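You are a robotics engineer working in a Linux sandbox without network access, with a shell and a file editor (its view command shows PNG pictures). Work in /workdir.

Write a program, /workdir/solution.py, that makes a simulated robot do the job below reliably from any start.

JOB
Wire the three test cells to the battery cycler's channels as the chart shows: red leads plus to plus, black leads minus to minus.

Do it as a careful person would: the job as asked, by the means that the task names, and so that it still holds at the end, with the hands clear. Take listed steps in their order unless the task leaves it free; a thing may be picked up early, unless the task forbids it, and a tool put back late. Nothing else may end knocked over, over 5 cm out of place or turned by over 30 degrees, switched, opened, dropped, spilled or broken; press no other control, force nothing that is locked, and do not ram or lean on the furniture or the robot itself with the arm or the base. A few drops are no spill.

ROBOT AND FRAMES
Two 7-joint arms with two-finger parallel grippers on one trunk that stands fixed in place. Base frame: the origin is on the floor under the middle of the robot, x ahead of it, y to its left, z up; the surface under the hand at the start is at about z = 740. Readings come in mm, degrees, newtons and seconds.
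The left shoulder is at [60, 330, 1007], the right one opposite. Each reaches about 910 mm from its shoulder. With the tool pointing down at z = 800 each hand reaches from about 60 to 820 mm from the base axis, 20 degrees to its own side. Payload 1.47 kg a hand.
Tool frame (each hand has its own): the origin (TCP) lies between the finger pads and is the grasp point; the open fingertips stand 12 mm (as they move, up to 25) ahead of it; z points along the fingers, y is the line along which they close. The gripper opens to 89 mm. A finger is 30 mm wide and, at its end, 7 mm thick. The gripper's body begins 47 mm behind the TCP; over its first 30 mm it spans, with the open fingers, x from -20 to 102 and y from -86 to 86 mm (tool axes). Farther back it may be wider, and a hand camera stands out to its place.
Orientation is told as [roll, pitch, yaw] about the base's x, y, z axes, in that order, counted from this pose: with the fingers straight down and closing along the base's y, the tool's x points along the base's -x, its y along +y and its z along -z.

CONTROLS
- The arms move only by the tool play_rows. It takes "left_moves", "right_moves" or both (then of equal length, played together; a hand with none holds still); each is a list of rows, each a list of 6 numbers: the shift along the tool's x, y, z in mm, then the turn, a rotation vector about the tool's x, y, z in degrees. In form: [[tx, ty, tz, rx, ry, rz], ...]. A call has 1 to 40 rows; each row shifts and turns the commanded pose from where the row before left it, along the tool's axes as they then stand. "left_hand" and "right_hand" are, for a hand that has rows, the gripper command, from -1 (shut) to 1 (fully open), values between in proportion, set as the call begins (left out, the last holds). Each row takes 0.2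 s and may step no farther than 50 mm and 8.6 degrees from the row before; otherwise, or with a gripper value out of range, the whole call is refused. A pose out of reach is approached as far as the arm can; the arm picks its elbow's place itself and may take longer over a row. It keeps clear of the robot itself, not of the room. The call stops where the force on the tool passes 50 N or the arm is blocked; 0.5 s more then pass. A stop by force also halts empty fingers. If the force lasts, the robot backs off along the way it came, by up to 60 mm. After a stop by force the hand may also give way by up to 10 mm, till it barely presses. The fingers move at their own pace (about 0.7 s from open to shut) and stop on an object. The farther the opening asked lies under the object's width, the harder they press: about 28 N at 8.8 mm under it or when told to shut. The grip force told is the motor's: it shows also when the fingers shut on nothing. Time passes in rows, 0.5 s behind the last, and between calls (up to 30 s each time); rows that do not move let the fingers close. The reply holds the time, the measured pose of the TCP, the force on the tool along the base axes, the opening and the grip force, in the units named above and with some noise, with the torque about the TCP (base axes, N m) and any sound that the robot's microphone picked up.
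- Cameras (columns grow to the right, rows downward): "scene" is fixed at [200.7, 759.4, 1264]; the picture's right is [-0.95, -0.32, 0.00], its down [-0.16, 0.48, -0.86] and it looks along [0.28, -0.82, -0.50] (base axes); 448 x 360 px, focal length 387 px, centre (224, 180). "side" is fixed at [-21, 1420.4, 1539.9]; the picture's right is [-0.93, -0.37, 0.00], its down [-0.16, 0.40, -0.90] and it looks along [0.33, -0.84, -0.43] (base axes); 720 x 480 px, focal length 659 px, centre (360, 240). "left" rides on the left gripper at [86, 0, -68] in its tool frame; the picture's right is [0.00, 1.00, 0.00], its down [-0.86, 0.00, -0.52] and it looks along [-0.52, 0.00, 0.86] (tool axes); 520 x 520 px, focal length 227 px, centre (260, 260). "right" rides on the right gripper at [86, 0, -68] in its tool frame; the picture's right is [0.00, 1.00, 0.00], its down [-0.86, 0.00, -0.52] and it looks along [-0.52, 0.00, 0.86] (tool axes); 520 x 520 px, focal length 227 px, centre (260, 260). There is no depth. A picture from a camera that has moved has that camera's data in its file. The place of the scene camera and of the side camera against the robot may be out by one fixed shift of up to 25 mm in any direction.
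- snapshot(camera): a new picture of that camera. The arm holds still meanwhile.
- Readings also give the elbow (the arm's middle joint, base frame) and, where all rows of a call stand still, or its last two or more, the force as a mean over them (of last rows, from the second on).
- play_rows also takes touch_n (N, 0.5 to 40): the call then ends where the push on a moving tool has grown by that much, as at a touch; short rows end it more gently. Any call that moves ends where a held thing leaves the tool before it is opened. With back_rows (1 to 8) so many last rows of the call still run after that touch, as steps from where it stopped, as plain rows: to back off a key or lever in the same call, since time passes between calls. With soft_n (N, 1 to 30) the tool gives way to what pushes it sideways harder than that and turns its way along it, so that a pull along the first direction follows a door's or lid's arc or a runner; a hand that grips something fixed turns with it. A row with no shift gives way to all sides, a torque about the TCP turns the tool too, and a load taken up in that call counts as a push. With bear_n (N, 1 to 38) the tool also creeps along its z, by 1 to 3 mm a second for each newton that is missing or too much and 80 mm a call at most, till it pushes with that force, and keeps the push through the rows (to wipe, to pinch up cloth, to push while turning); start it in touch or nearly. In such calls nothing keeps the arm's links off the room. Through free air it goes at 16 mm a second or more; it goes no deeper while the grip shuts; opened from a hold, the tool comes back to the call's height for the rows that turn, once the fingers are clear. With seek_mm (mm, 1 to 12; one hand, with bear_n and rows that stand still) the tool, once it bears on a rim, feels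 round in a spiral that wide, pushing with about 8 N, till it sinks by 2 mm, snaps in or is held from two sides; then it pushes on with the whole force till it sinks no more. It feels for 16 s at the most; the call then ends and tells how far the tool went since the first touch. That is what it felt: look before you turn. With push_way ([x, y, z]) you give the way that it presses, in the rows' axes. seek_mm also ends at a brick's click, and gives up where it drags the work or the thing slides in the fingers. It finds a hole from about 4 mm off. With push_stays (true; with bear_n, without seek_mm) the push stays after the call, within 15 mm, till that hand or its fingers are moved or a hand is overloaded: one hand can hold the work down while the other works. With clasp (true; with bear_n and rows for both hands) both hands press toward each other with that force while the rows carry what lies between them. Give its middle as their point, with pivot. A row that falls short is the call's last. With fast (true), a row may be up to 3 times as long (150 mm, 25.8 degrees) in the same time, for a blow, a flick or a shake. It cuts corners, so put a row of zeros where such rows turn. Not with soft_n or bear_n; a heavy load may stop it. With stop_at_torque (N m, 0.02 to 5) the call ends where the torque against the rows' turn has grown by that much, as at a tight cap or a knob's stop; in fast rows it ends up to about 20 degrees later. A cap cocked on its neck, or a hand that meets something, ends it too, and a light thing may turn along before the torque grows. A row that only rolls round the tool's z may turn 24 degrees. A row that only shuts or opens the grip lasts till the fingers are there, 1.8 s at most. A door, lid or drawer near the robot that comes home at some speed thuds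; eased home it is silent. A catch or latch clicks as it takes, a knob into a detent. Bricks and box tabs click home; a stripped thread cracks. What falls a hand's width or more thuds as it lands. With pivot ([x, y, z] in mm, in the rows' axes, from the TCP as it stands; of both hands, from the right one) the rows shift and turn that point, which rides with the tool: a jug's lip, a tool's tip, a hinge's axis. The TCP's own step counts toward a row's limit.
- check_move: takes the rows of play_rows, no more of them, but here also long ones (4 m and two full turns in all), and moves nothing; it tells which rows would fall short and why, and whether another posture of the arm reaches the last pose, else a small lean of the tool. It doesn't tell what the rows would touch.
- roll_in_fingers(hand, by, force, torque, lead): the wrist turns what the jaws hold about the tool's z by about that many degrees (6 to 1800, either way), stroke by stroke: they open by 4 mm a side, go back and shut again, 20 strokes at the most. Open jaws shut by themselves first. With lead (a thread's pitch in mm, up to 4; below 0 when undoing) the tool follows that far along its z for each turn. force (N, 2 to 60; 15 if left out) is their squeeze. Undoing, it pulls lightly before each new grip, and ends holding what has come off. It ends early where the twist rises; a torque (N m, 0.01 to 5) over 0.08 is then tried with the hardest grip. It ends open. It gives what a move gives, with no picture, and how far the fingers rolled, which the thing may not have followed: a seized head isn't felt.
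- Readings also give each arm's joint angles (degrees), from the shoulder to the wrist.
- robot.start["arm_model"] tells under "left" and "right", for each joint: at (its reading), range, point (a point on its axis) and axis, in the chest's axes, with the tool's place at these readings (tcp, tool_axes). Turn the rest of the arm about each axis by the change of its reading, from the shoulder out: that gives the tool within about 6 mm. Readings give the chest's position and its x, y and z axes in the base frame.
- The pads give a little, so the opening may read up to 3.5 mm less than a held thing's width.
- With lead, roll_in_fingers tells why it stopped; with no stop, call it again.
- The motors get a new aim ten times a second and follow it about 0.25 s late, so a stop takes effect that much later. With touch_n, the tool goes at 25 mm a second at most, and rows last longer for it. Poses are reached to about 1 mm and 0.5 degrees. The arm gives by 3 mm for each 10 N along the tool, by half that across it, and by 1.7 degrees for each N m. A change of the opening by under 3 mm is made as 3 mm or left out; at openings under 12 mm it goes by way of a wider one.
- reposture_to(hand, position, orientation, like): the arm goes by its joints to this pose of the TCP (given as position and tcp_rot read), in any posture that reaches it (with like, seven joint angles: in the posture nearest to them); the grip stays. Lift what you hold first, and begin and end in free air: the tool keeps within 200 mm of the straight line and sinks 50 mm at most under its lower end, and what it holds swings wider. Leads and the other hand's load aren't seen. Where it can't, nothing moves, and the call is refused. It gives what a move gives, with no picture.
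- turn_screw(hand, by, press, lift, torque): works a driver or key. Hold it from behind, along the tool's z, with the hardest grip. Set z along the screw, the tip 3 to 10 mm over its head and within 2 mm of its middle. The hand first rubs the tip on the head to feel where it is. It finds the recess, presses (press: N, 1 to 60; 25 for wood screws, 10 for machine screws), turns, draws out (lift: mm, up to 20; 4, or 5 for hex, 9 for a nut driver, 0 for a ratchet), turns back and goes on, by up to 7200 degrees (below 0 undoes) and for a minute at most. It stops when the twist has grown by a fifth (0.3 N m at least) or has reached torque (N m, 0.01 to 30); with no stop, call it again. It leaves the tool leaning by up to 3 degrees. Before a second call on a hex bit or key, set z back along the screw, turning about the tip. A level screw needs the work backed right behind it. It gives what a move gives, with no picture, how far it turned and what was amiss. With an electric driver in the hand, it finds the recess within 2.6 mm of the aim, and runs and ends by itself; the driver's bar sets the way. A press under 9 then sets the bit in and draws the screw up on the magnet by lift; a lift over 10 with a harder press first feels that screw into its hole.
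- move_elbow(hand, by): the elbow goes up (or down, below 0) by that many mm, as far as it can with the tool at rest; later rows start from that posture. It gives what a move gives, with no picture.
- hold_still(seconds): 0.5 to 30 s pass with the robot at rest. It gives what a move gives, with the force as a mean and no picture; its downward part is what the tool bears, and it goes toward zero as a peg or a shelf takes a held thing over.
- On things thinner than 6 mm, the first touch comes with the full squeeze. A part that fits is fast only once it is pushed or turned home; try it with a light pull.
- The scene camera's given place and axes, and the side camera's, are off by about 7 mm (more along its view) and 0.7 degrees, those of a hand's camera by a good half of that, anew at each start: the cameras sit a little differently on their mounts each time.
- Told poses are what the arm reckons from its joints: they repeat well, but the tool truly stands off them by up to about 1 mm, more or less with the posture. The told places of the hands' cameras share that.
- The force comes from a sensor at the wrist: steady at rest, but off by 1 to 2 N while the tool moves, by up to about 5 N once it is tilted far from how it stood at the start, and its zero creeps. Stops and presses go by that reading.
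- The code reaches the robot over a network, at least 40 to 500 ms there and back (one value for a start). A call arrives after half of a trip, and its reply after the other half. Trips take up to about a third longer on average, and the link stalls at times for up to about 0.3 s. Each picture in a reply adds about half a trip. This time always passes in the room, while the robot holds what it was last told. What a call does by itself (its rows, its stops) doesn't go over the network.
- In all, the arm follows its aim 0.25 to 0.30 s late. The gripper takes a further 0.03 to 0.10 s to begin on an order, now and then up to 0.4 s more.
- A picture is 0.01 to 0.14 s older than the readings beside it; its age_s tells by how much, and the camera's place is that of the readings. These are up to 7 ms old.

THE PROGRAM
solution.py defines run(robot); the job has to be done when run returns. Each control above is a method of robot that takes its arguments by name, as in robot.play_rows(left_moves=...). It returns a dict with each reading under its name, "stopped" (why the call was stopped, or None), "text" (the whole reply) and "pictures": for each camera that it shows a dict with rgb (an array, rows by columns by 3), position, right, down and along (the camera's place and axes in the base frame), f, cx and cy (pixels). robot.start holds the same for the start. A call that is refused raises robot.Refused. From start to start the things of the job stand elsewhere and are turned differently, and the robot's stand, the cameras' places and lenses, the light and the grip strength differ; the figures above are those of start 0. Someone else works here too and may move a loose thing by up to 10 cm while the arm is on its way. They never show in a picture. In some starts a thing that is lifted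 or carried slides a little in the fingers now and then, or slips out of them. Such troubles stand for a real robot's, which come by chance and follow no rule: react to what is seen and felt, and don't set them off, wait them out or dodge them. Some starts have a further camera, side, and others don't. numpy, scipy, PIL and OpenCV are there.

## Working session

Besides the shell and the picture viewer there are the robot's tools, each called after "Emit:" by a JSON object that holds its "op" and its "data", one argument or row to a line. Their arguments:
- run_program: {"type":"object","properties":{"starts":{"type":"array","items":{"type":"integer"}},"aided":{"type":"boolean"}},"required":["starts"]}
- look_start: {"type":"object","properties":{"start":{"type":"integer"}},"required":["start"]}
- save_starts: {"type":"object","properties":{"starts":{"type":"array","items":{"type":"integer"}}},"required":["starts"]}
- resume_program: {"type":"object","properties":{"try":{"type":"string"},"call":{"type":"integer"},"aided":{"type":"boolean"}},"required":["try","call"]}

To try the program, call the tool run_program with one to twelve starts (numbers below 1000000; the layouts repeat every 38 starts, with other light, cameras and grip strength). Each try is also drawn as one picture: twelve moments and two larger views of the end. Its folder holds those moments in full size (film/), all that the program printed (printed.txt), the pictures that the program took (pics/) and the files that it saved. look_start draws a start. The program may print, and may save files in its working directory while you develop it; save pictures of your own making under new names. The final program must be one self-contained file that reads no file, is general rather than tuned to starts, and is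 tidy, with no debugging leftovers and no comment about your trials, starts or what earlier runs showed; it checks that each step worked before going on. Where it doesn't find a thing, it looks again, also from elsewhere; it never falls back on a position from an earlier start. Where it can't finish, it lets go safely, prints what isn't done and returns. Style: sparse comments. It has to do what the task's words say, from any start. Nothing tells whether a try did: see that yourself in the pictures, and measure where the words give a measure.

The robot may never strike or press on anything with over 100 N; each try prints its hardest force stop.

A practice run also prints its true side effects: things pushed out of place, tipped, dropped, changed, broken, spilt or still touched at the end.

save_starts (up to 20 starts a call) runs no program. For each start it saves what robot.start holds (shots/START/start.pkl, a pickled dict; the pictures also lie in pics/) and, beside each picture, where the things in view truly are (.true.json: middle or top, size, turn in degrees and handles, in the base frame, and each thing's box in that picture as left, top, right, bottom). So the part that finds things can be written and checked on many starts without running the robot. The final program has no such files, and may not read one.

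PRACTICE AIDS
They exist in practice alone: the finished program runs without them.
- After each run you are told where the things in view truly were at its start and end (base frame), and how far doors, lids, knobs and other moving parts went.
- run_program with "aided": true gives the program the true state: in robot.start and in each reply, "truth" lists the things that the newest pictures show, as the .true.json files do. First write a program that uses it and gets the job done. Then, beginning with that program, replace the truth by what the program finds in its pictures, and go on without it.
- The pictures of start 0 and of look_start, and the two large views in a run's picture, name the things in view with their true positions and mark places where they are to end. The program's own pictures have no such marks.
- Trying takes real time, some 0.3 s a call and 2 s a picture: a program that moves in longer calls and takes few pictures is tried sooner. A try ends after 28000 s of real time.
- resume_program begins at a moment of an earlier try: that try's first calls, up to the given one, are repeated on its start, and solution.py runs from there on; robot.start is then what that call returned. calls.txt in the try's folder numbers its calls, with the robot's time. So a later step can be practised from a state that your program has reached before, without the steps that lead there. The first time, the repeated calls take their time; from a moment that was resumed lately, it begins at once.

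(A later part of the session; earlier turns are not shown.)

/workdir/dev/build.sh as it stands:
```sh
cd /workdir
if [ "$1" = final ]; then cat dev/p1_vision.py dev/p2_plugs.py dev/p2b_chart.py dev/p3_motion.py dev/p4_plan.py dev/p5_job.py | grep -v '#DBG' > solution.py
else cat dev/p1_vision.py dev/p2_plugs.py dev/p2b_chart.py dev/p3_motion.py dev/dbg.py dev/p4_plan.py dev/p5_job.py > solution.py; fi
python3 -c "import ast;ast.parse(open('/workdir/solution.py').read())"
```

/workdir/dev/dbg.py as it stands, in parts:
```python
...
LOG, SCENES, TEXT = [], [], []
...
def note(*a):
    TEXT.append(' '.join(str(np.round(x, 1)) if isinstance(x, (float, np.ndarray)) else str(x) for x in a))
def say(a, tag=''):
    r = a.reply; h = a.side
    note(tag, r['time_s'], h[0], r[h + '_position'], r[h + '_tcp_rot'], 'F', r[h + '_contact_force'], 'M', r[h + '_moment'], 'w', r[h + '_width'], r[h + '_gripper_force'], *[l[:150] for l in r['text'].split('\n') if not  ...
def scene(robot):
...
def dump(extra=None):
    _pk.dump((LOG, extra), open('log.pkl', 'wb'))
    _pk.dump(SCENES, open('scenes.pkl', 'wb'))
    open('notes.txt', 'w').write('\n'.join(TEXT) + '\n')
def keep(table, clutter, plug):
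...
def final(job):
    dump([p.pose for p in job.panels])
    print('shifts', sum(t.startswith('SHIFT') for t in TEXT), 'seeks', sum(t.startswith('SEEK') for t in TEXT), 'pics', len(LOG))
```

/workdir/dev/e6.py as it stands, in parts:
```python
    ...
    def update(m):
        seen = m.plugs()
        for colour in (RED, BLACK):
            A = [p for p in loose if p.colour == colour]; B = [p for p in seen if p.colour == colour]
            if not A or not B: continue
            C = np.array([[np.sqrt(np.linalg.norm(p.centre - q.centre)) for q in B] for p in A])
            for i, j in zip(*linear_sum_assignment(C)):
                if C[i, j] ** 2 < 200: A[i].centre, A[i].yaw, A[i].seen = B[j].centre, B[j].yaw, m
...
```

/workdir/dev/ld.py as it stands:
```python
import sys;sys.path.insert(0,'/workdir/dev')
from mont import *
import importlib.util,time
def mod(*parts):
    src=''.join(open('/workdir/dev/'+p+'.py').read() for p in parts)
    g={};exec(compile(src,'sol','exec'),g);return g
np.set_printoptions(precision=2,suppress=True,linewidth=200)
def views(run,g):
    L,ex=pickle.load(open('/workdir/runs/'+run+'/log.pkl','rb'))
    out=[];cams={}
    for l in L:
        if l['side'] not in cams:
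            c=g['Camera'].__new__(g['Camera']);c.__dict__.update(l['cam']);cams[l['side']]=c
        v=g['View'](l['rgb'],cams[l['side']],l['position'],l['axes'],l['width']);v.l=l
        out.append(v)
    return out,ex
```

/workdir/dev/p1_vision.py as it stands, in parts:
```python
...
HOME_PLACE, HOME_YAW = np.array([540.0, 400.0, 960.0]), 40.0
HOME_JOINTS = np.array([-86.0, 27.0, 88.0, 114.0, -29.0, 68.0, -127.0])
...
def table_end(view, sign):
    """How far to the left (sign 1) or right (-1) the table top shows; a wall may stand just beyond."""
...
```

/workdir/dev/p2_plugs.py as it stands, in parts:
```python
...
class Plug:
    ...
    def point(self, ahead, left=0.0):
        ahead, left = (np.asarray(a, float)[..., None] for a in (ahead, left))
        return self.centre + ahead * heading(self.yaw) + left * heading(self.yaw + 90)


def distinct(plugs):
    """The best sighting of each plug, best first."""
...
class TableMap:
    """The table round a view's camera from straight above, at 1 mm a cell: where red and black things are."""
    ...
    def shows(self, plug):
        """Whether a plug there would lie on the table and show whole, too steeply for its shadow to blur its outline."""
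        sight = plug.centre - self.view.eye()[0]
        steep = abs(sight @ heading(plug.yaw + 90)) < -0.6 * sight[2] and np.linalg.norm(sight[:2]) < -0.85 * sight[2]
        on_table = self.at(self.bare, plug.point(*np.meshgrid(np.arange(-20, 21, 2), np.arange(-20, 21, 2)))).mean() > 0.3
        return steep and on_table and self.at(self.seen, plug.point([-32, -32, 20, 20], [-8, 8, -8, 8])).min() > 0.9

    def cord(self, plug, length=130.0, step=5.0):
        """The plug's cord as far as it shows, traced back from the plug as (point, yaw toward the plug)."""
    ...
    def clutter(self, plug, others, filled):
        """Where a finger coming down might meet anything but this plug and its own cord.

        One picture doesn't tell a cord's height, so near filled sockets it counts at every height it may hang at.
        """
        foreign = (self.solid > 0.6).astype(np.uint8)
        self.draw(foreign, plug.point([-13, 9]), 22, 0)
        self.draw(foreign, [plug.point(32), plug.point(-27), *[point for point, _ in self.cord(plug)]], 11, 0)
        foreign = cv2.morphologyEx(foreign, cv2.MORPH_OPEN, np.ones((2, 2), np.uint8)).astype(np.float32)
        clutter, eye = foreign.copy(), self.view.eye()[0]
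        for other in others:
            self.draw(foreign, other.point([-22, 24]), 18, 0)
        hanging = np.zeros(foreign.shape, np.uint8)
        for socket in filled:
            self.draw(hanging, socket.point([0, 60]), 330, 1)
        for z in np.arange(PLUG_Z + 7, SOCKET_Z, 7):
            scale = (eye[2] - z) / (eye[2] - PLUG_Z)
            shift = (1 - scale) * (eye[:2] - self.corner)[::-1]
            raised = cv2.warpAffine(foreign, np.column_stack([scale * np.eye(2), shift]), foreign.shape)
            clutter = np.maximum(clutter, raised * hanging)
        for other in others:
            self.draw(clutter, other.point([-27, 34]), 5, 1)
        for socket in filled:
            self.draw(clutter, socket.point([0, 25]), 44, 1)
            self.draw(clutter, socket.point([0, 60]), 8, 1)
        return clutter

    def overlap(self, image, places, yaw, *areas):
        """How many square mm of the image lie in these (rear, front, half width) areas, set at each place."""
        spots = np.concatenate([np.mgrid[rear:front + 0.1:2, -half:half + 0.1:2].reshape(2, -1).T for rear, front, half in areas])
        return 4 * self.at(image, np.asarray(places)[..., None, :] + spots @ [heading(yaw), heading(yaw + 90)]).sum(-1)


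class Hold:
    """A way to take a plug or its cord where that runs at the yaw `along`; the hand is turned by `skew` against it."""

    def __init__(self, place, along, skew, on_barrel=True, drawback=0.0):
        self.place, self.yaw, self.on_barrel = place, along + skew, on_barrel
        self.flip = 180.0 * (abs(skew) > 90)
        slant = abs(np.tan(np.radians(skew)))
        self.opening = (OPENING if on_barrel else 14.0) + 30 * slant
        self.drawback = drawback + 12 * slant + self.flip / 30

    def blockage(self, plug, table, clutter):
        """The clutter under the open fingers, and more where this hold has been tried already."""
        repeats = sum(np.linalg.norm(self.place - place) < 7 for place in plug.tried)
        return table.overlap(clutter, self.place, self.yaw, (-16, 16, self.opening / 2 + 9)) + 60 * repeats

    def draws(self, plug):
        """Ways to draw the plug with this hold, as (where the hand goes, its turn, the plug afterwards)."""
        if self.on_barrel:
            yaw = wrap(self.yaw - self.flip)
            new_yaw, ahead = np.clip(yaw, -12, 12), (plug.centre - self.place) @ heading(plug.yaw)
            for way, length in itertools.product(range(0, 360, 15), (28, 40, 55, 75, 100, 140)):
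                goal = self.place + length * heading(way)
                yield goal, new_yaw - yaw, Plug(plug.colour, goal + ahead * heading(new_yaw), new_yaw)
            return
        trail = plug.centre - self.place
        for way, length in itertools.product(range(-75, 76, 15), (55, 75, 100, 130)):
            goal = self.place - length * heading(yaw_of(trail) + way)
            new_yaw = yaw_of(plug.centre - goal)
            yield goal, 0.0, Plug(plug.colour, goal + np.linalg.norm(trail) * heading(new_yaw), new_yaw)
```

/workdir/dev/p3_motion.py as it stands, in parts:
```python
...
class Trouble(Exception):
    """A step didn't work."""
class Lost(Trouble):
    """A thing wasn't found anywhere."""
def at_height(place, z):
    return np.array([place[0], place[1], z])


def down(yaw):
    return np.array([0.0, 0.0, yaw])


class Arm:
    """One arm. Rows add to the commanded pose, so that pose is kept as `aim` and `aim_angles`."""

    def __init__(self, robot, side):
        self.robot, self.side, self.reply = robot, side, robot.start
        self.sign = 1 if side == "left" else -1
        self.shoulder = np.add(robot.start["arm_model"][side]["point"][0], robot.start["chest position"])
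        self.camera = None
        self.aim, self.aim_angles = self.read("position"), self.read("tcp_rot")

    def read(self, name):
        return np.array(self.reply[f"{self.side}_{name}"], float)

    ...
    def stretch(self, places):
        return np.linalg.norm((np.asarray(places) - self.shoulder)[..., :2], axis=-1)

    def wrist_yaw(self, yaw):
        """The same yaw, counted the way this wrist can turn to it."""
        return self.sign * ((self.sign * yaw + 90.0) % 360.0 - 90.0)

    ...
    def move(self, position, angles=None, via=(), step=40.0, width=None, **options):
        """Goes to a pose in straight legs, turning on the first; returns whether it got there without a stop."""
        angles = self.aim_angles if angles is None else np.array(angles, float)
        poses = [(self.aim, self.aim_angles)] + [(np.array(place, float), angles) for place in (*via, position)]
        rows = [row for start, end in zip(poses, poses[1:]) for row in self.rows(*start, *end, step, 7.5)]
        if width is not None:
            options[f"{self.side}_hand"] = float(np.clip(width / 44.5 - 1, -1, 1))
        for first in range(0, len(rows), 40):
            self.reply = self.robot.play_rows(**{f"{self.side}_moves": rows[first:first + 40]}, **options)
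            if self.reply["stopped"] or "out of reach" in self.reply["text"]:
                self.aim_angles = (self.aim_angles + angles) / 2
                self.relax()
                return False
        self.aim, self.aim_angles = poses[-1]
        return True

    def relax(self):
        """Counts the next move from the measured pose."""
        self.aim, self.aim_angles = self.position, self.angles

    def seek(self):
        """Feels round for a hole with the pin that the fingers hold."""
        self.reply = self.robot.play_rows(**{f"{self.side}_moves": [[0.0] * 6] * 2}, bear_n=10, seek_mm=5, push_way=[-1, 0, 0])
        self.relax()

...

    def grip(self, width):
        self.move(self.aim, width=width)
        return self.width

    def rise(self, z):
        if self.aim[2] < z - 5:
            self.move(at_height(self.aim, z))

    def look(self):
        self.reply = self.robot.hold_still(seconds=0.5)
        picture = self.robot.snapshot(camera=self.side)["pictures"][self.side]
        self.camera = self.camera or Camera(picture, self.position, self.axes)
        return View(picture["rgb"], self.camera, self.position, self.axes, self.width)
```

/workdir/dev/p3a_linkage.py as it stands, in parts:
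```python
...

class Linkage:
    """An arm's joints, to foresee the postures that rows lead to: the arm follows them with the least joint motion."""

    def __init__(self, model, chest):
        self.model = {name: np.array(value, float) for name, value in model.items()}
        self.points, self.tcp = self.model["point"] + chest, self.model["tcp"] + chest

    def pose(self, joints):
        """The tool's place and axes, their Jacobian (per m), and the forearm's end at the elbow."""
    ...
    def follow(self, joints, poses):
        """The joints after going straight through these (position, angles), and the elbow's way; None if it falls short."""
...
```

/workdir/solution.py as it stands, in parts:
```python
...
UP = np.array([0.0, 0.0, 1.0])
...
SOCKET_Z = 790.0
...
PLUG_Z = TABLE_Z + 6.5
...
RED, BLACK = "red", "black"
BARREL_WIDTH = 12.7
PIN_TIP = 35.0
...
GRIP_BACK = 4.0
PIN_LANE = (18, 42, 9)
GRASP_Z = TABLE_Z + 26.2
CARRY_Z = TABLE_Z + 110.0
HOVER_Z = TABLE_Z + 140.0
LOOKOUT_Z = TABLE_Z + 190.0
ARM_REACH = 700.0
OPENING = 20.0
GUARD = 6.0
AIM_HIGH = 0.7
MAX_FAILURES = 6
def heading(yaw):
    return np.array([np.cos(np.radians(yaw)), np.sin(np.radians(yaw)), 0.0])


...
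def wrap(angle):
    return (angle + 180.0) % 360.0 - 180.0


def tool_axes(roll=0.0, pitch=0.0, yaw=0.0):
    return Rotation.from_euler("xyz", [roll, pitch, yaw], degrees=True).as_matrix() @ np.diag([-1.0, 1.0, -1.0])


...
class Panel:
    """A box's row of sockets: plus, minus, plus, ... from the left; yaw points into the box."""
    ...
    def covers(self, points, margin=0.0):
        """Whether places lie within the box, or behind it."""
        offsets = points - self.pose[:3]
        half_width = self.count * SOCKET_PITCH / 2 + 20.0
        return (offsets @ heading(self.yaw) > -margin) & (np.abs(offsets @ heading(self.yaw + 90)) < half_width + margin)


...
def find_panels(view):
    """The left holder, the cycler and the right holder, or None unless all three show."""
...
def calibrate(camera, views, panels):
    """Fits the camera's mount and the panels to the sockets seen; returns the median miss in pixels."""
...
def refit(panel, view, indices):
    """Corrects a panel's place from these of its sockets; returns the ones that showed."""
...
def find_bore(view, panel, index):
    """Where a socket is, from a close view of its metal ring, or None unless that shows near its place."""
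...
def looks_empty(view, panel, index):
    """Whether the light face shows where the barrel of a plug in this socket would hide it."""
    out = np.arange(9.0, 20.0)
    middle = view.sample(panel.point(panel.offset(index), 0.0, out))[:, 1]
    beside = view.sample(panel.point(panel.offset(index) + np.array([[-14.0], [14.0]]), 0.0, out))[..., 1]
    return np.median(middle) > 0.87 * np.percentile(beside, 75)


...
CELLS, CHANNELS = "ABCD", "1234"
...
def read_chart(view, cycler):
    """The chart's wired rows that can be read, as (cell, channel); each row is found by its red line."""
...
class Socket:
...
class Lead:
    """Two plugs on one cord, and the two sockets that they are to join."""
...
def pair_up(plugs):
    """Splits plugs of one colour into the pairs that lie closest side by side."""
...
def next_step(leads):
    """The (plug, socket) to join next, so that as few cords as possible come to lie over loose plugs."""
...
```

```bash
cd /workdir/dev && python3 - <<'EOF'
s=open('p2_plugs.py').read()
s=s.replace('''        foreign = (self.solid > 0.6).astype(np.uint8)
        self.draw(foreign, plug.point([-13, 9]), 22, 0)
        self.draw(foreign, [plug.point(32), plug.point(-27), *[point for point, _ in self.cord(plug)]], 11, 0)
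''','''        foreign = (self.solid > 0.6).astype(np.uint8)
        self.draw(foreign, [plug.point(-27), *[point for point, _ in self.cord(plug)]], 11, 0)
        foreign |= self.solid - self.maps[plug.colour] > 0.6
        self.draw(foreign, plug.point([-13, 9]), 22, 0)
        self.draw(foreign, plug.point([-27, 32]), 11, 0)
''')
s=s.replace('''    def __init__(self, place, along, skew, on_barrel=True, drawback=0.0):
        self.place, self.yaw, self.on_barrel = place, along + skew, on_barrel
''','''    def __init__(self, place, along, skew, on_barrel=True, drawback=0.0):
        self.place, self.yaw, self.skew, self.on_barrel = place, along + skew, skew, on_barrel
''')
s=s.replace('''    def draws(self, plug):''','''    def suits_plugging(self, plug):
        back = (plug.centre - self.place) @ heading(plug.yaw)
        return self.on_barrel and abs(self.skew) <= 20 and GRIP_BACK - 1 < back < 12

    def draws(self, plug):''')
open('p2_plugs.py','w').write(s)

s=open('p3_motion.py').read()
head=s[:s.index('class Arm:')]
rest=s[s.index('class Arm:'):]
link=open('p3a_linkage.py').read()
link=link[link.index('class Linkage'):]
rest=rest.replace('''        self.shoulder = np.add(robot.start["arm_model"][side]["point"][0], robot.start["chest position"])
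        self.camera = None
''','''        self.linkage = Linkage(robot.start["arm_model"][side], robot.start["chest position"])
        self.home = (HOME_PLACE * [1, self.sign, 1], down(self.sign * HOME_YAW))
        self.room = HOME_PLACE[1] + 130.0
        self.camera = None
''')
rest=rest.replace('(np.asarray(places) - self.shoulder)','(np.asarray(places) - self.linkage.points[0])')
a=rest.index('    def seek(self):');b=rest.index('    def grip(self')
rest=rest[:a]+'''    def foresee(self, *poses, from_home=False):
        """The joints after these (position, angles), or None if the arm would fall short or leave its room at the side."""
        joints, start = (HOME_JOINTS, self.home) if from_home else (self.read("joint angles"), (self.aim, self.aim_angles))
        if all(self.sign * position[1] + 110 < self.room for position, _ in poses):
            way = self.linkage.follow(joints, [start, *poses])
            if way and (self.sign * way[1][:, 1]).max() + 15 < self.room:
                return way[0]
        return None

    def reaches(self, *poses):
        if self.foresee(*poses) is None:
            return False
        poses = [(self.aim, self.aim_angles), *poses]
        rows = [row for start, end in zip(poses, poses[1:]) for row in self.rows(*start, *end, 1000.0, 90.0)]
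        return "fall short" not in self.robot.check_move(**{f"{self.side}_moves": rows})["text"]

    def go_home(self):
        """Goes to the resting pose and posture, which undoes any winding of the joints."""
        self.rise(LOOKOUT_Z)
        if np.abs(self.read("joint angles") - HOME_JOINTS).max() < 5:
            return
        for _ in range(2):
            try:
                self.reply = self.robot.reposture_to(hand=self.side, position=self.home[0].tolist(),
                                                     orientation=self.home[1].tolist(), like=HOME_JOINTS.tolist())
                self.aim_angles = self.home[1]
                self.relax()
                say(self, 'home') #DBG
                return
            except self.robot.Refused:
                note('REFUSED home') #DBG
                self.move(*self.home)

    def travel(self, position, angles, width=89.0):
        """Takes the empty hand to a pose, by way of home unless the direct way ends in much the same posture."""
        self.rise(HOVER_Z)
        goal = (np.array(position, float), np.array(angles, float))
        direct, usual = self.foresee(goal), self.foresee(goal, from_home=True)
        if direct is None and usual is None:
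            note('NO WAY', *goal) #DBG
            return False
        if usual is not None and (direct is None or np.abs(direct - usual).max() > 20):
            self.go_home()
        return self.move(*goal, width=width)

'''+rest[b:]
rest=rest.replace('''            if self.reply["stopped"] or "out of reach" in self.reply["text"]:
''','''            watch(self) #DBG
            if self.reply["stopped"] or "out of reach" in self.reply["text"]:
''')
open('p3_motion.py','w').write(head+link+'\n\n'+rest)

s=open('dbg.py').read()
s=s.replace("'w', r[h + '_width'], r[h + '_gripper_force'],","'w', r[h + '_width'], r[h + '_gripper_force'],")
s+='''MARGIN = [999.0]
def watch(a):
    t = a.reply['text']
    m = a.room - a.sign * a.linkage.pose(a.read('joint angles'))[3][1]
    if a.room > HOME_PLACE[1] + 131: MARGIN[0] = min(MARGIN[0], m)
    if 'leant' in t or 'out of reach' in t or 'blocked' in t:
        say(a, 'ALARM ' + str(a.read('joint angles').round()))
'''
s=s.replace("'seeks', sum(t.startswith('SEEK') for t in TEXT), 'pics', len(LOG))","'alarms', sum(t.startswith(('ALARM', 'NO WAY', 'REFUSED')) for t in TEXT), 'bad', sum(t.startswith('BAD') for t in TEXT), 'pics', len(LOG), 'margin', round(MARGIN[0]))")
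open('dbg.py','w').write(s)
EOF
cat > p5_job.py <<'EOF'


# ---------------------------------------------------------------- the job

class Job:
    def __init__(self, robot):
        self.arms = [Arm(robot, "left"), Arm(robot, "right")]
        self.arm = self.arms[0]
        self.panels, self.leads, self.wiring = None, [], []
        self.resting_pose = None

    @property
    def sockets(self):
        return [socket for lead in self.leads for socket in lead.sockets]

    @property
    def filled(self):
        return [socket for socket in self.sockets if socket.plug]

    @property
    def loose(self):
        return [plug for lead in self.leads for plug in lead.plugs if all(s.plug is not plug for s in lead.sockets)]

    def use(self, arm):
        if arm is not self.arm:
            self.arm.go_home()
            self.arm = arm
        return arm

    def arm_for(self, place):
        """The arm in use if it reaches this far, else the nearer one."""
        return self.arm if self.arm.stretch(place) < ARM_REACH else min(self.arms, key=lambda arm: arm.stretch(place))

    # ------------------------------------------------------------ looking

    def find_boxes(self):
        for place, pitch in (([380, 0, 1040], -15), ([330, 40, 1060], -22), ([400, -40, 1090], -15), ([330, 0, 980], -25)):
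            self.arm.travel(place, [0, pitch, 0])
            if panels := find_panels(self.arm.look()):
                return panels
        raise Trouble("the cycler and the two cell holders weren't found")

    def calibrate_camera(self):
        arm = self.arm
        panels = [self.panels[1 - arm.sign], self.panels[1]]
        middle = (panels[0].pose[:3] + panels[1].pose[:3]) / 2
        poses = [((-110, 0, 90), (0, -30, 0)), ((-90, 60, 70), (0, -10, -25)), ((-90, -60, 70), (0, -10, 25)),
                 ((-70, 0, 75), (20, 0, 0)), ((-70, 0, 75), (-20, 0, 0))]
        arm.travel([380, 0, 1040], [0, -15, 0])
        views = [arm.look()]
        for shift in (0, -25):
            for offset, angles in poses:
                arm.travel(middle + offset + [shift, shift * arm.sign, 0], angles)
                views.append(arm.look())
            if calibrate(arm.camera, views, panels) < 0.5:
                return
        raise Trouble(f"the sockets couldn't be measured with the {arm.side} camera")

    def read_wiring(self):
        arm, cycler = self.arm, self.panels[1]
        arm.rise(1000)
        for ahead, left, z in ((60, 0, 1020), (40, 70, 1020), (40, -70, 1020), (20, 0, 960), (90, 0, 1050)):
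            arm.travel([cycler.pose[0] + ahead, cycler.pose[1] + left, z], [0, -50, 0])
            rows = read_chart(arm.look(), cycler)
            if len(rows) == len(dict(rows)) == len({channel for _, channel in rows}) == 3:
                return rows
        raise Trouble("the chart couldn't be read")

    def lookouts(self, backs):
        """Places over the table from which to look for plugs, at these distances before the boxes."""
        cycler = self.panels[1]
        for back, arm, aside in itertools.product(backs, self.arms, (60, 210, 360, 510)):
            face = np.interp(aside, [100, 260], [cycler.pose[0], self.panels[1 - arm.sign].pose[0]])
            yield arm, np.array([face - back, cycler.pose[1] + arm.sign * aside, LOOKOUT_Z])

    def look_down(self, arm, place, yaw=0.0):
        self.use(arm)
        for turn, inward in ((0, 0), (20, 0), (40, 30), (40, 70)):
            if arm.travel(place - inward * heading(90 * arm.sign), down(yaw + arm.sign * turn), OPENING):
                break
        return TableMap(arm.look(), self.panels)

    def survey(self):
        for arm in self.arms:
            arm.go_home()
            arm.room = max(arm.room, table_end(arm.look(), arm.sign))
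        note('room', *[arm.room for arm in self.arms]) #DBG
        self.panels = self.find_boxes()
        seen = []
        for arm in self.arms:
            self.use(arm)
            self.calibrate_camera()
            self.wiring = self.wiring or self.read_wiring()
            seen += [plug for taker, place in self.lookouts([85]) if taker is arm for plug in self.look_down(arm, place).plugs()]
        for back in (45.0, 170.0, 250.0, None):
            plugs = {colour: distinct(p for p in seen if p.colour == colour and p.score > 0.7)[:6] for colour in (RED, BLACK)}
            if all(len(found) == 6 for found in plugs.values()):
                break
            if back is None:
                raise Trouble("not all of the six leads were found")
            seen += [plug for lookout in self.lookouts([back]) for plug in self.look_down(*lookout).plugs()]
        for pole, (colour, sign) in enumerate(((RED, "+"), (BLACK, "-"))):
            links = []
            for cell, channel in self.wiring:
                holder, place = divmod(CELLS.index(cell), 2)
                links.append([Socket(self.panels[2 * holder], 2 * place + pole, f"cell {cell} {sign}"),
                              Socket(self.panels[1], 2 * CHANNELS.index(channel) + pole, f"CH {channel} {sign}")])
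            links.sort(key=lambda link: link[0].point()[1] + link[1].point()[1])
            self.leads += [Lead(pair, link) for pair, link in zip(pair_up(plugs[colour]), links)]

    def track(self, table):
        """Moves the loose plugs to where this map shows them; returns those that it shows."""
        shown, found = [], table.plugs()
        for colour in (RED, BLACK):
            known = [plug for plug in self.loose if plug.colour == colour]
            near = [any(np.linalg.norm(a.centre - b.centre) < 15 and abs(wrap(a.yaw - b.yaw)) < 30 for a in known) for b in found]
            fresh = [plug for plug, expected in zip(found, near) if plug.colour == colour and (expected or plug.score > 0.66)]
            gaps = np.array([[np.linalg.norm(a.centre - b.centre) for b in fresh] for a in known]).reshape(len(known), len(fresh))
            for i, j in zip(*linear_sum_assignment(np.sqrt(gaps))):
                if gaps[i, j] > 20: note('moved', colour, known[i].centre, fresh[j].centre, fresh[j].yaw, fresh[j].score * 100) #DBG
                known[i].centre, known[i].yaw, known[i].score = fresh[j].centre, fresh[j].yaw, fresh[j].score
                shown.append(known[i])
        return shown

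    def hover(self, plug, ahead=40.0, left=0.0):
        arm = self.arm_for(plug.point(ahead / 2))
        yaw = arm.sign * np.clip(arm.sign * plug.yaw, -15, 40)
        place = plug.centre + ahead * heading(yaw) + left * heading(yaw + 90)
        return self.look_down(arm, at_height(place, HOVER_Z), yaw)

    def search(self, plug):
        """Maps from round where the plug was last seen, then from ever farther off."""
        for aside in ((20, 70), (20, -70), (-50, 0), (85, 0)):
            yield self.hover(plug, *aside)
        for arm, place in sorted(self.lookouts([50, 160, 270]), key=lambda lookout: np.linalg.norm(lookout[1] - plug.centre)):
            yield self.look_down(arm, place)

    def locate(self, plug):
        """A map from over the plug, wherever it has got to."""
        elsewhere = self.search(plug)
        for _ in range(4):
            expected, table = plug.centre, self.hover(plug)
            if plug not in self.track(table):
                table = next((table for table in elsewhere if plug in self.track(table)), None)
            if table is None:
                break
            if np.linalg.norm(plug.centre - expected) < 30:
                return table
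        raise Lost(f"a {plug.colour} plug wasn't found")

    def find_boxes_again(self):
        for panel, found in zip(self.panels, self.find_boxes()):
            if np.linalg.norm(found.pose[:2] - panel.pose[:2]) > 12 or abs(found.yaw - panel.yaw) > 5:
                panel.pose = found.pose
        for panel in self.panels:
            refit(panel, self.face_view(panel), range(panel.count))

    def face_view(self, panel):
        place = at_height(panel.point(0, 0, 60), LOOKOUT_Z)
        self.use(self.arm_for(place)).travel(place, down(panel.yaw))
        return self.arm.look()

    # ------------------------------------------------------------ picking up

    def hand_fits(self, place, yaw):
        """Whether the finger links and the camera stay off the boxes with the fingers on the table here."""
        outline = np.array([[22, 0], [22, 68], [22, -68], [-15, 68], [-15, -68], [-90, 20], [-90, -20]])
        points = place + outline @ [heading(yaw), heading(yaw + 90)]
        return not any(panel.covers(points, 2.0).any() for panel in self.panels)

    def way_down(self, arm, hold):
        return [(at_height(hold.place, z), down(arm.wrist_yaw(hold.yaw))) for z in (HOVER_Z, GRASP_Z)]

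    def way_in(self, pose, socket):
        """The poses by which a plug that is held at this pose goes into a socket."""
        stops = ((55, CARRY_Z), (55, SOCKET_Z + 20), (12, SOCKET_Z + 20))
        return [(at_height(pose[0], CARRY_Z), pose[1])] + [(at_height(socket.point(out), z), down(socket.panel.yaw)) for out, z in stops]

    def take(self, plug, hold):
        """Lowers the open fingers and shuts them; returns the pin's tip in the tool frame, or None if they hold nothing."""
        arm, angles = self.arm, down(self.arm.wrist_yaw(hold.yaw))
        arm.move(at_height(hold.place, CARRY_Z - 20), angles, via=[at_height(hold.place, HOVER_Z)], width=hold.opening)
        arm.relax()
        for _ in range(2):
            arm.move(at_height(hold.place, GRASP_Z - (0 if hold.on_barrel else 1)), angles, touch_n=4.0)
            say(arm, 'down') #DBG
            if arm.position[2] < GRASP_Z + 1.8:
                self.resting_pose = (at_height(arm.aim, GRASP_Z), angles)
                if arm.grip(0) > 1.5:
                    say(arm, 'held') #DBG
                    return np.array([-PIN_TIP - (plug.centre - arm.position) @ heading(hold.yaw), 0.0, arm.position[2] - PLUG_Z])
                break
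        return None

    def holds_barrel(self):
        return abs(self.arm.width - BARREL_WIDTH) < 1.0

    def draw_cost(self, hold, goal, turn, after, table, clutter, taker):
        grip = after.point(-GRIP_BACK)
        shares = np.linspace(0.2, 1, 5)
        way = hold.place + shares[:, None] * (goal - hold.place)
        if not all(self.hand_fits(place, hold.yaw + share * turn) for place, share in zip(way, shares)):
            return np.inf
        unknown = np.maximum(clutter, ~table.seen)
        cost = np.linalg.norm(goal - hold.place) / 4 + table.overlap(clutter, way, hold.yaw, (-16, 16, 17)).mean() / 4
        cost += table.overlap(unknown, grip, after.yaw, (-16, 16, 19), PIN_LANE) / (1 if hold.on_barrel else 4)
        cost += table.overlap(clutter, grip, after.yaw, (-30, 50, 32)) / 6 + abs(after.yaw) / 2
        cost += 200 * (not self.hand_fits(after.point(30), after.yaw))
        cost += 10 * max(taker.stretch(grip) - ARM_REACH + 25, 0)
        return cost + 3 * max(min(panel.pose[0] for panel in self.panels) - 240 - grip[0], 0)

    def plan_draw(self, plug, table, clutter, taker):
        """The best (hold, goal, turn, plug afterwards) to draw a plug to a clear place where `taker` can pick it up."""
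        arm = self.arm
        spots = [(plug.point(ahead), plug.yaw, True, abs(ahead + GRIP_BACK) / 2) for ahead in (-GRIP_BACK, -11, 6, 16, 24, -17, -24)]
        spots += [(point, yaw, False, 25.0 + 2 * i) for i, (point, yaw) in enumerate(table.cord(plug)[2:-3:2])]
        holds = [Hold(place, along, skew, *rest) for place, along, *rest in spots for skew in (0, 20, -20, 40, -40, 180)]
        for hold in sorted(holds, key=lambda hold: hold.drawback + hold.blockage(plug, table, clutter)):
            way = self.way_down(arm, hold)
            if not self.hand_fits(hold.place, hold.yaw) or arm.foresee(*way) is None:
                continue
            draws = sorted(((self.draw_cost(hold, *draw, table, clutter, taker), draw) for draw in hold.draws(plug)), key=lambda d: d[0])
            for cost, (goal, turn, after) in draws[:12:3]:
                if cost < np.inf and arm.reaches(*way, (at_height(goal, GRASP_Z), way[-1][1] + down(turn))):
                    note('SHIFT', plug.colour, plug.centre, plug.yaw, 'hold', hold.place, hold.yaw, hold.opening, hold.on_barrel, float(hold.blockage(plug, table, clutter)), 'goal', goal, turn, cost) #DBG
                    return hold, goal, turn, after
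        raise Trouble(f"a {plug.colour} plug can't be reached")

    def draw(self, plug, hold, goal, turn, after):
        """Draws what the fingers hold over the table; returns whether it got to the goal."""
        arm = self.arm
        arm.move(arm.aim + 3 * UP, touch_n=GUARD)
        arrived = arm.move(at_height(goal, arm.aim[2]), down(arm.wrist_yaw(hold.yaw) + turn), touch_n=GUARD)
        say(arm, 'drawn') #DBG
        share = np.linalg.norm((arm.aim - hold.place)[:2]) / np.linalg.norm(goal - hold.place)
        plug.centre, plug.yaw = plug.centre + share * (after.centre - plug.centre), after.yaw
        self.resting_pose = (at_height(arm.aim, GRASP_Z), arm.aim_angles)
        return arrived

    def let_go(self):
        """Sets down whatever the hand holds, opens it and lifts it clear."""
        arm = self.arm
        if self.resting_pose and arm.width > 1.5:
            position, angles = self.resting_pose
            if np.linalg.norm((arm.aim - position)[:2]) > 5:
                arm.move(at_height(arm.aim, np.clip(CARRY_Z, arm.aim[2], arm.aim[2] + 45)), touch_n=GUARD)
                arm.move(at_height(position, arm.aim[2]), angles, touch_n=2 * GUARD)
            arm.move(at_height(arm.aim, position[2] + 0.5), touch_n=4.0)
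        self.resting_pose = None
        arm.grip(max(OPENING + 2, arm.width))
        arm.rise(HOVER_Z)

    def takers(self, plug, socket):
        """The arms that reach a socket, the one that is handier for this plug first."""
        def effort(arm):
            return max(arm.stretch([socket.point(20), plug.centre])) + 4 * max(-arm.sign * plug.yaw - 20, 0)

        arms = [arm for arm in self.arms if arm.foresee(*self.way_in(arm.home, socket), from_home=True) is not None]
        if not arms:
            raise Trouble(f"{socket.name} is out of reach")
        return sorted(arms, key=effort)

    def square_hold(self, plug, socket, table, clutter):
        """A hold from which the plug can go straight to its socket, with the arm for it in use, or None."""
        holds = [Hold(plug.point(-back), plug.yaw, skew) for back in (GRIP_BACK, 11) for skew in (0, 15, -15)]
        in_lane = table.overlap(clutter, holds[0].place, plug.yaw, PIN_LANE)
        note('at', plug.colour, plug.centre, plug.yaw, plug.score * 100, 'blocked', float(holds[0].blockage(plug, table, clutter)), float(in_lane)); keep(table, clutter, plug) #DBG
        for arm, hold in itertools.product(self.takers(plug, socket), holds):
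            way = self.way_down(arm, hold)
            way += self.way_in(way[-1], socket)
            if hold.blockage(plug, table, clutter) + in_lane < 10 and self.hand_fits(hold.place, hold.yaw):
                if arm.foresee(*way) is not None and self.use(arm).reaches(*way):
                    return hold
        return None

    def pick_up(self, plug, socket):
        """Takes the plug by its barrel, clear of other cords; returns its pin's tip in the tool frame."""
        for _ in range(7):
            taker = self.takers(plug, socket)[0]
            self.use(taker if taker.stretch(plug.centre) < ARM_REACH else self.arm_for(plug.centre))
            table = self.locate(plug)
            clutter = table.clutter(plug, [other for other in self.loose if other is not plug], self.filled)
            if hold := self.square_hold(plug, socket, table, clutter):
                tip = self.take(plug, hold)
                if tip is not None and self.holds_barrel():
                    return tip
                say(self.arm, 'BAD GRIP') #DBG
            else:
                hold, *draw = self.plan_draw(plug, table, clutter, taker)
                suits = hold.suits_plugging(plug)
                tip = self.take(plug, hold)
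                if tip is not None and self.draw(plug, hold, *draw) and suits and self.holds_barrel():
                    if self.arm.reaches(*self.way_in(self.resting_pose, socket)):
                        return tip
            plug.tried.append(hold.place)
            self.let_go()
        raise Trouble(f"a {plug.colour} plug couldn't be got clear of the cords")

    # ------------------------------------------------------------ plugging in

    def carry(self, plug, position, angles=None, via=()):
        arm = self.arm
        arrived = arm.move(position, angles, via, touch_n=GUARD)
        if not arrived: say(arm, 'carry stop') #DBG
        if abs(arm.width - BARREL_WIDTH) > 1.5 or "left the" in (arm.reply["stopped"] or ""):
            if arm.width < 1.5:
                plug.centre, plug.yaw = at_height(arm.position, PLUG_Z), wrap(arm.angles[2])
            raise Trouble(f"a {plug.colour} plug slipped")
        if not arrived:
            raise Trouble(f"a {plug.colour} lead caught on something")

    def plug_in(self, plug, socket, tip):
        arm, panel = self.arm, socket.panel
        square, nudge = down(panel.yaw), np.zeros(3)

        def tool_at(depth):
            return socket.point(-depth) + AIM_HIGH * UP + nudge - tool_axes(*square) @ tip

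        def depth():
            return (arm.position + arm.axes @ tip - socket.point()) @ heading(panel.yaw)

        self.carry(plug, at_height(arm.aim, CARRY_Z))
        self.carry(plug, tool_at(-8), square, via=[at_height(tool_at(-18), CARRY_Z), tool_at(-16)])
        bore = find_bore(arm.look(), panel, socket.index)
        if bore is None:
            self.let_go()
            if socket.failures % 2:
                self.find_boxes_again()
            raise Trouble(f"{socket.name} didn't show ahead of the pin")
        note('bore', bore - socket.point(), 'tip', tip) #DBG
        panel.pose[:2] += (bore - socket.point())[:2]
        arm.relax()
        # A first miss is mostly a plug that has slid in the fingers, which needs a new grip rather than a new aim.
        for left, up in ((0, 0), (0, 1.5), (1.5, 0), (-1.5, 0), (0, -1.8))[:5 if socket.failures > 1 else 1]:
            nudge = left * heading(panel.yaw + 90) + up * UP
            arm.move(tool_at(-5.5), square, step=3.0)
            arm.move(tool_at(9), square, step=3.0, touch_n=11.0)
            say(arm, 'in %.1f' % depth()) #DBG
            if entered := depth() > 4.5:
                break
        snapped = "snap" in arm.reply["text"]
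        for target in (24, 27, 30, 33) if entered else ():
            free = arm.move(tool_at(target), square, step=3.0, touch_n=24.0)
            snapped |= "snap" in arm.reply["text"]
            push = -arm.read("contact_force") @ heading(panel.yaw)
            say(arm, 'push %d %.1f' % (target, depth())) #DBG
            if snapped and (push > 10 or not free):
                arm.move(arm.position, arm.angles)
                self.resting_pose, socket.plug = None, plug
                self.let_go()
                return
            if push > 26 or not free:
                break
        arm.move(tool_at(-14), square, step=5.0)
        arm.look() #DBG
        raise Trouble(f"a plug didn't go home in {socket.name}")

    def wire(self):
        while step := next_step(self.leads):
            plug, socket = step
            for _ in range(3):
                note('=====', plug.colour, plug.centre, '->', socket.name, self.arm.reply['time_s']) #DBG
                try:
                    self.plug_in(plug, socket, self.pick_up(plug, socket))
                    break
                except Trouble as trouble:
                    print(f"Trouble with {socket.name}: {trouble}.")
                    note('TROUBLE', trouble) #DBG
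                    self.let_go()
                    socket.failures += 3 if isinstance(trouble, Lost) else 1
                    if socket.failures >= MAX_FAILURES or isinstance(trouble, Lost):
                        break

    def inspect(self):
        """Looks at every socket again; returns whether all that were filled still are."""
        emptied = []
        for panel in sorted(self.panels, key=lambda panel: self.arm.stretch(panel.pose[:3])):
            view = self.face_view(panel)
            emptied += [socket for socket in self.filled if socket.panel is panel and looks_empty(view, panel, socket.index)]
        for socket in emptied:
            print(f"The plug has come out of {socket.name}.")
            socket.plug.centre, socket.plug = at_height(socket.point(60), PLUG_Z), None
        return not emptied


def run(robot):
    job = Job(robot)
    try:
        job.survey()
        note(job.wiring, *[p.pose for p in job.panels], *[a.camera.correction for a in job.arms]) #DBG
        for _ in range(3):
            job.wire()
            if job.inspect():
                break
        undone = [socket.name for socket in job.sockets if not socket.plug]
        print(f"Not done: no plug in {', '.join(undone)}." if undone else "All three cells are wired.")
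    except (Trouble, robot.Refused) as trouble:
        print(f"Not done: {trouble}.")
        job.let_go()
    finally: dump([p.pose for p in job.panels or []]) #DBG
    final(job) #DBG
    job.arm.go_home()
EOF
cat > t19.py <<'EOF'
from ld import *
g=mod('p1_vision','p2_plugs');globals().update(g)
V,ex=views('014_start4',g)
P=[Panel(n,p) for n,p in zip((4,8,4),ex)]
for i in range(100,115):
    print(i,V[i].l['tag'],[(p.colour,p.centre.round(),round(p.score,2)) for p in TableMap(V[i],P).plugs()])
EOF
python3 t19.py; cd ..; sh dev/build.sh; python3 -m pyflakes solution.py 2>/dev/null | head
```

```text
100 hover []
101 hover []
102 hover []
103 hover []
104 hover [('black', array([ 146., -509.,  746.]), np.float64(0.52))]
105 hover []
106 search []
107 search []
108 hover []
109 hover []
110 hover []
111 hover [('black', array([ 147., -509.,  746.]), np.float64(0.53))]
112 hover []
113 search []
114 search []
```

```bash
nproc; free -g | head -2
```

```text
2
               total        used        free      shared  buff/cache   available
Mem:               3           0           3           0           0           3
```

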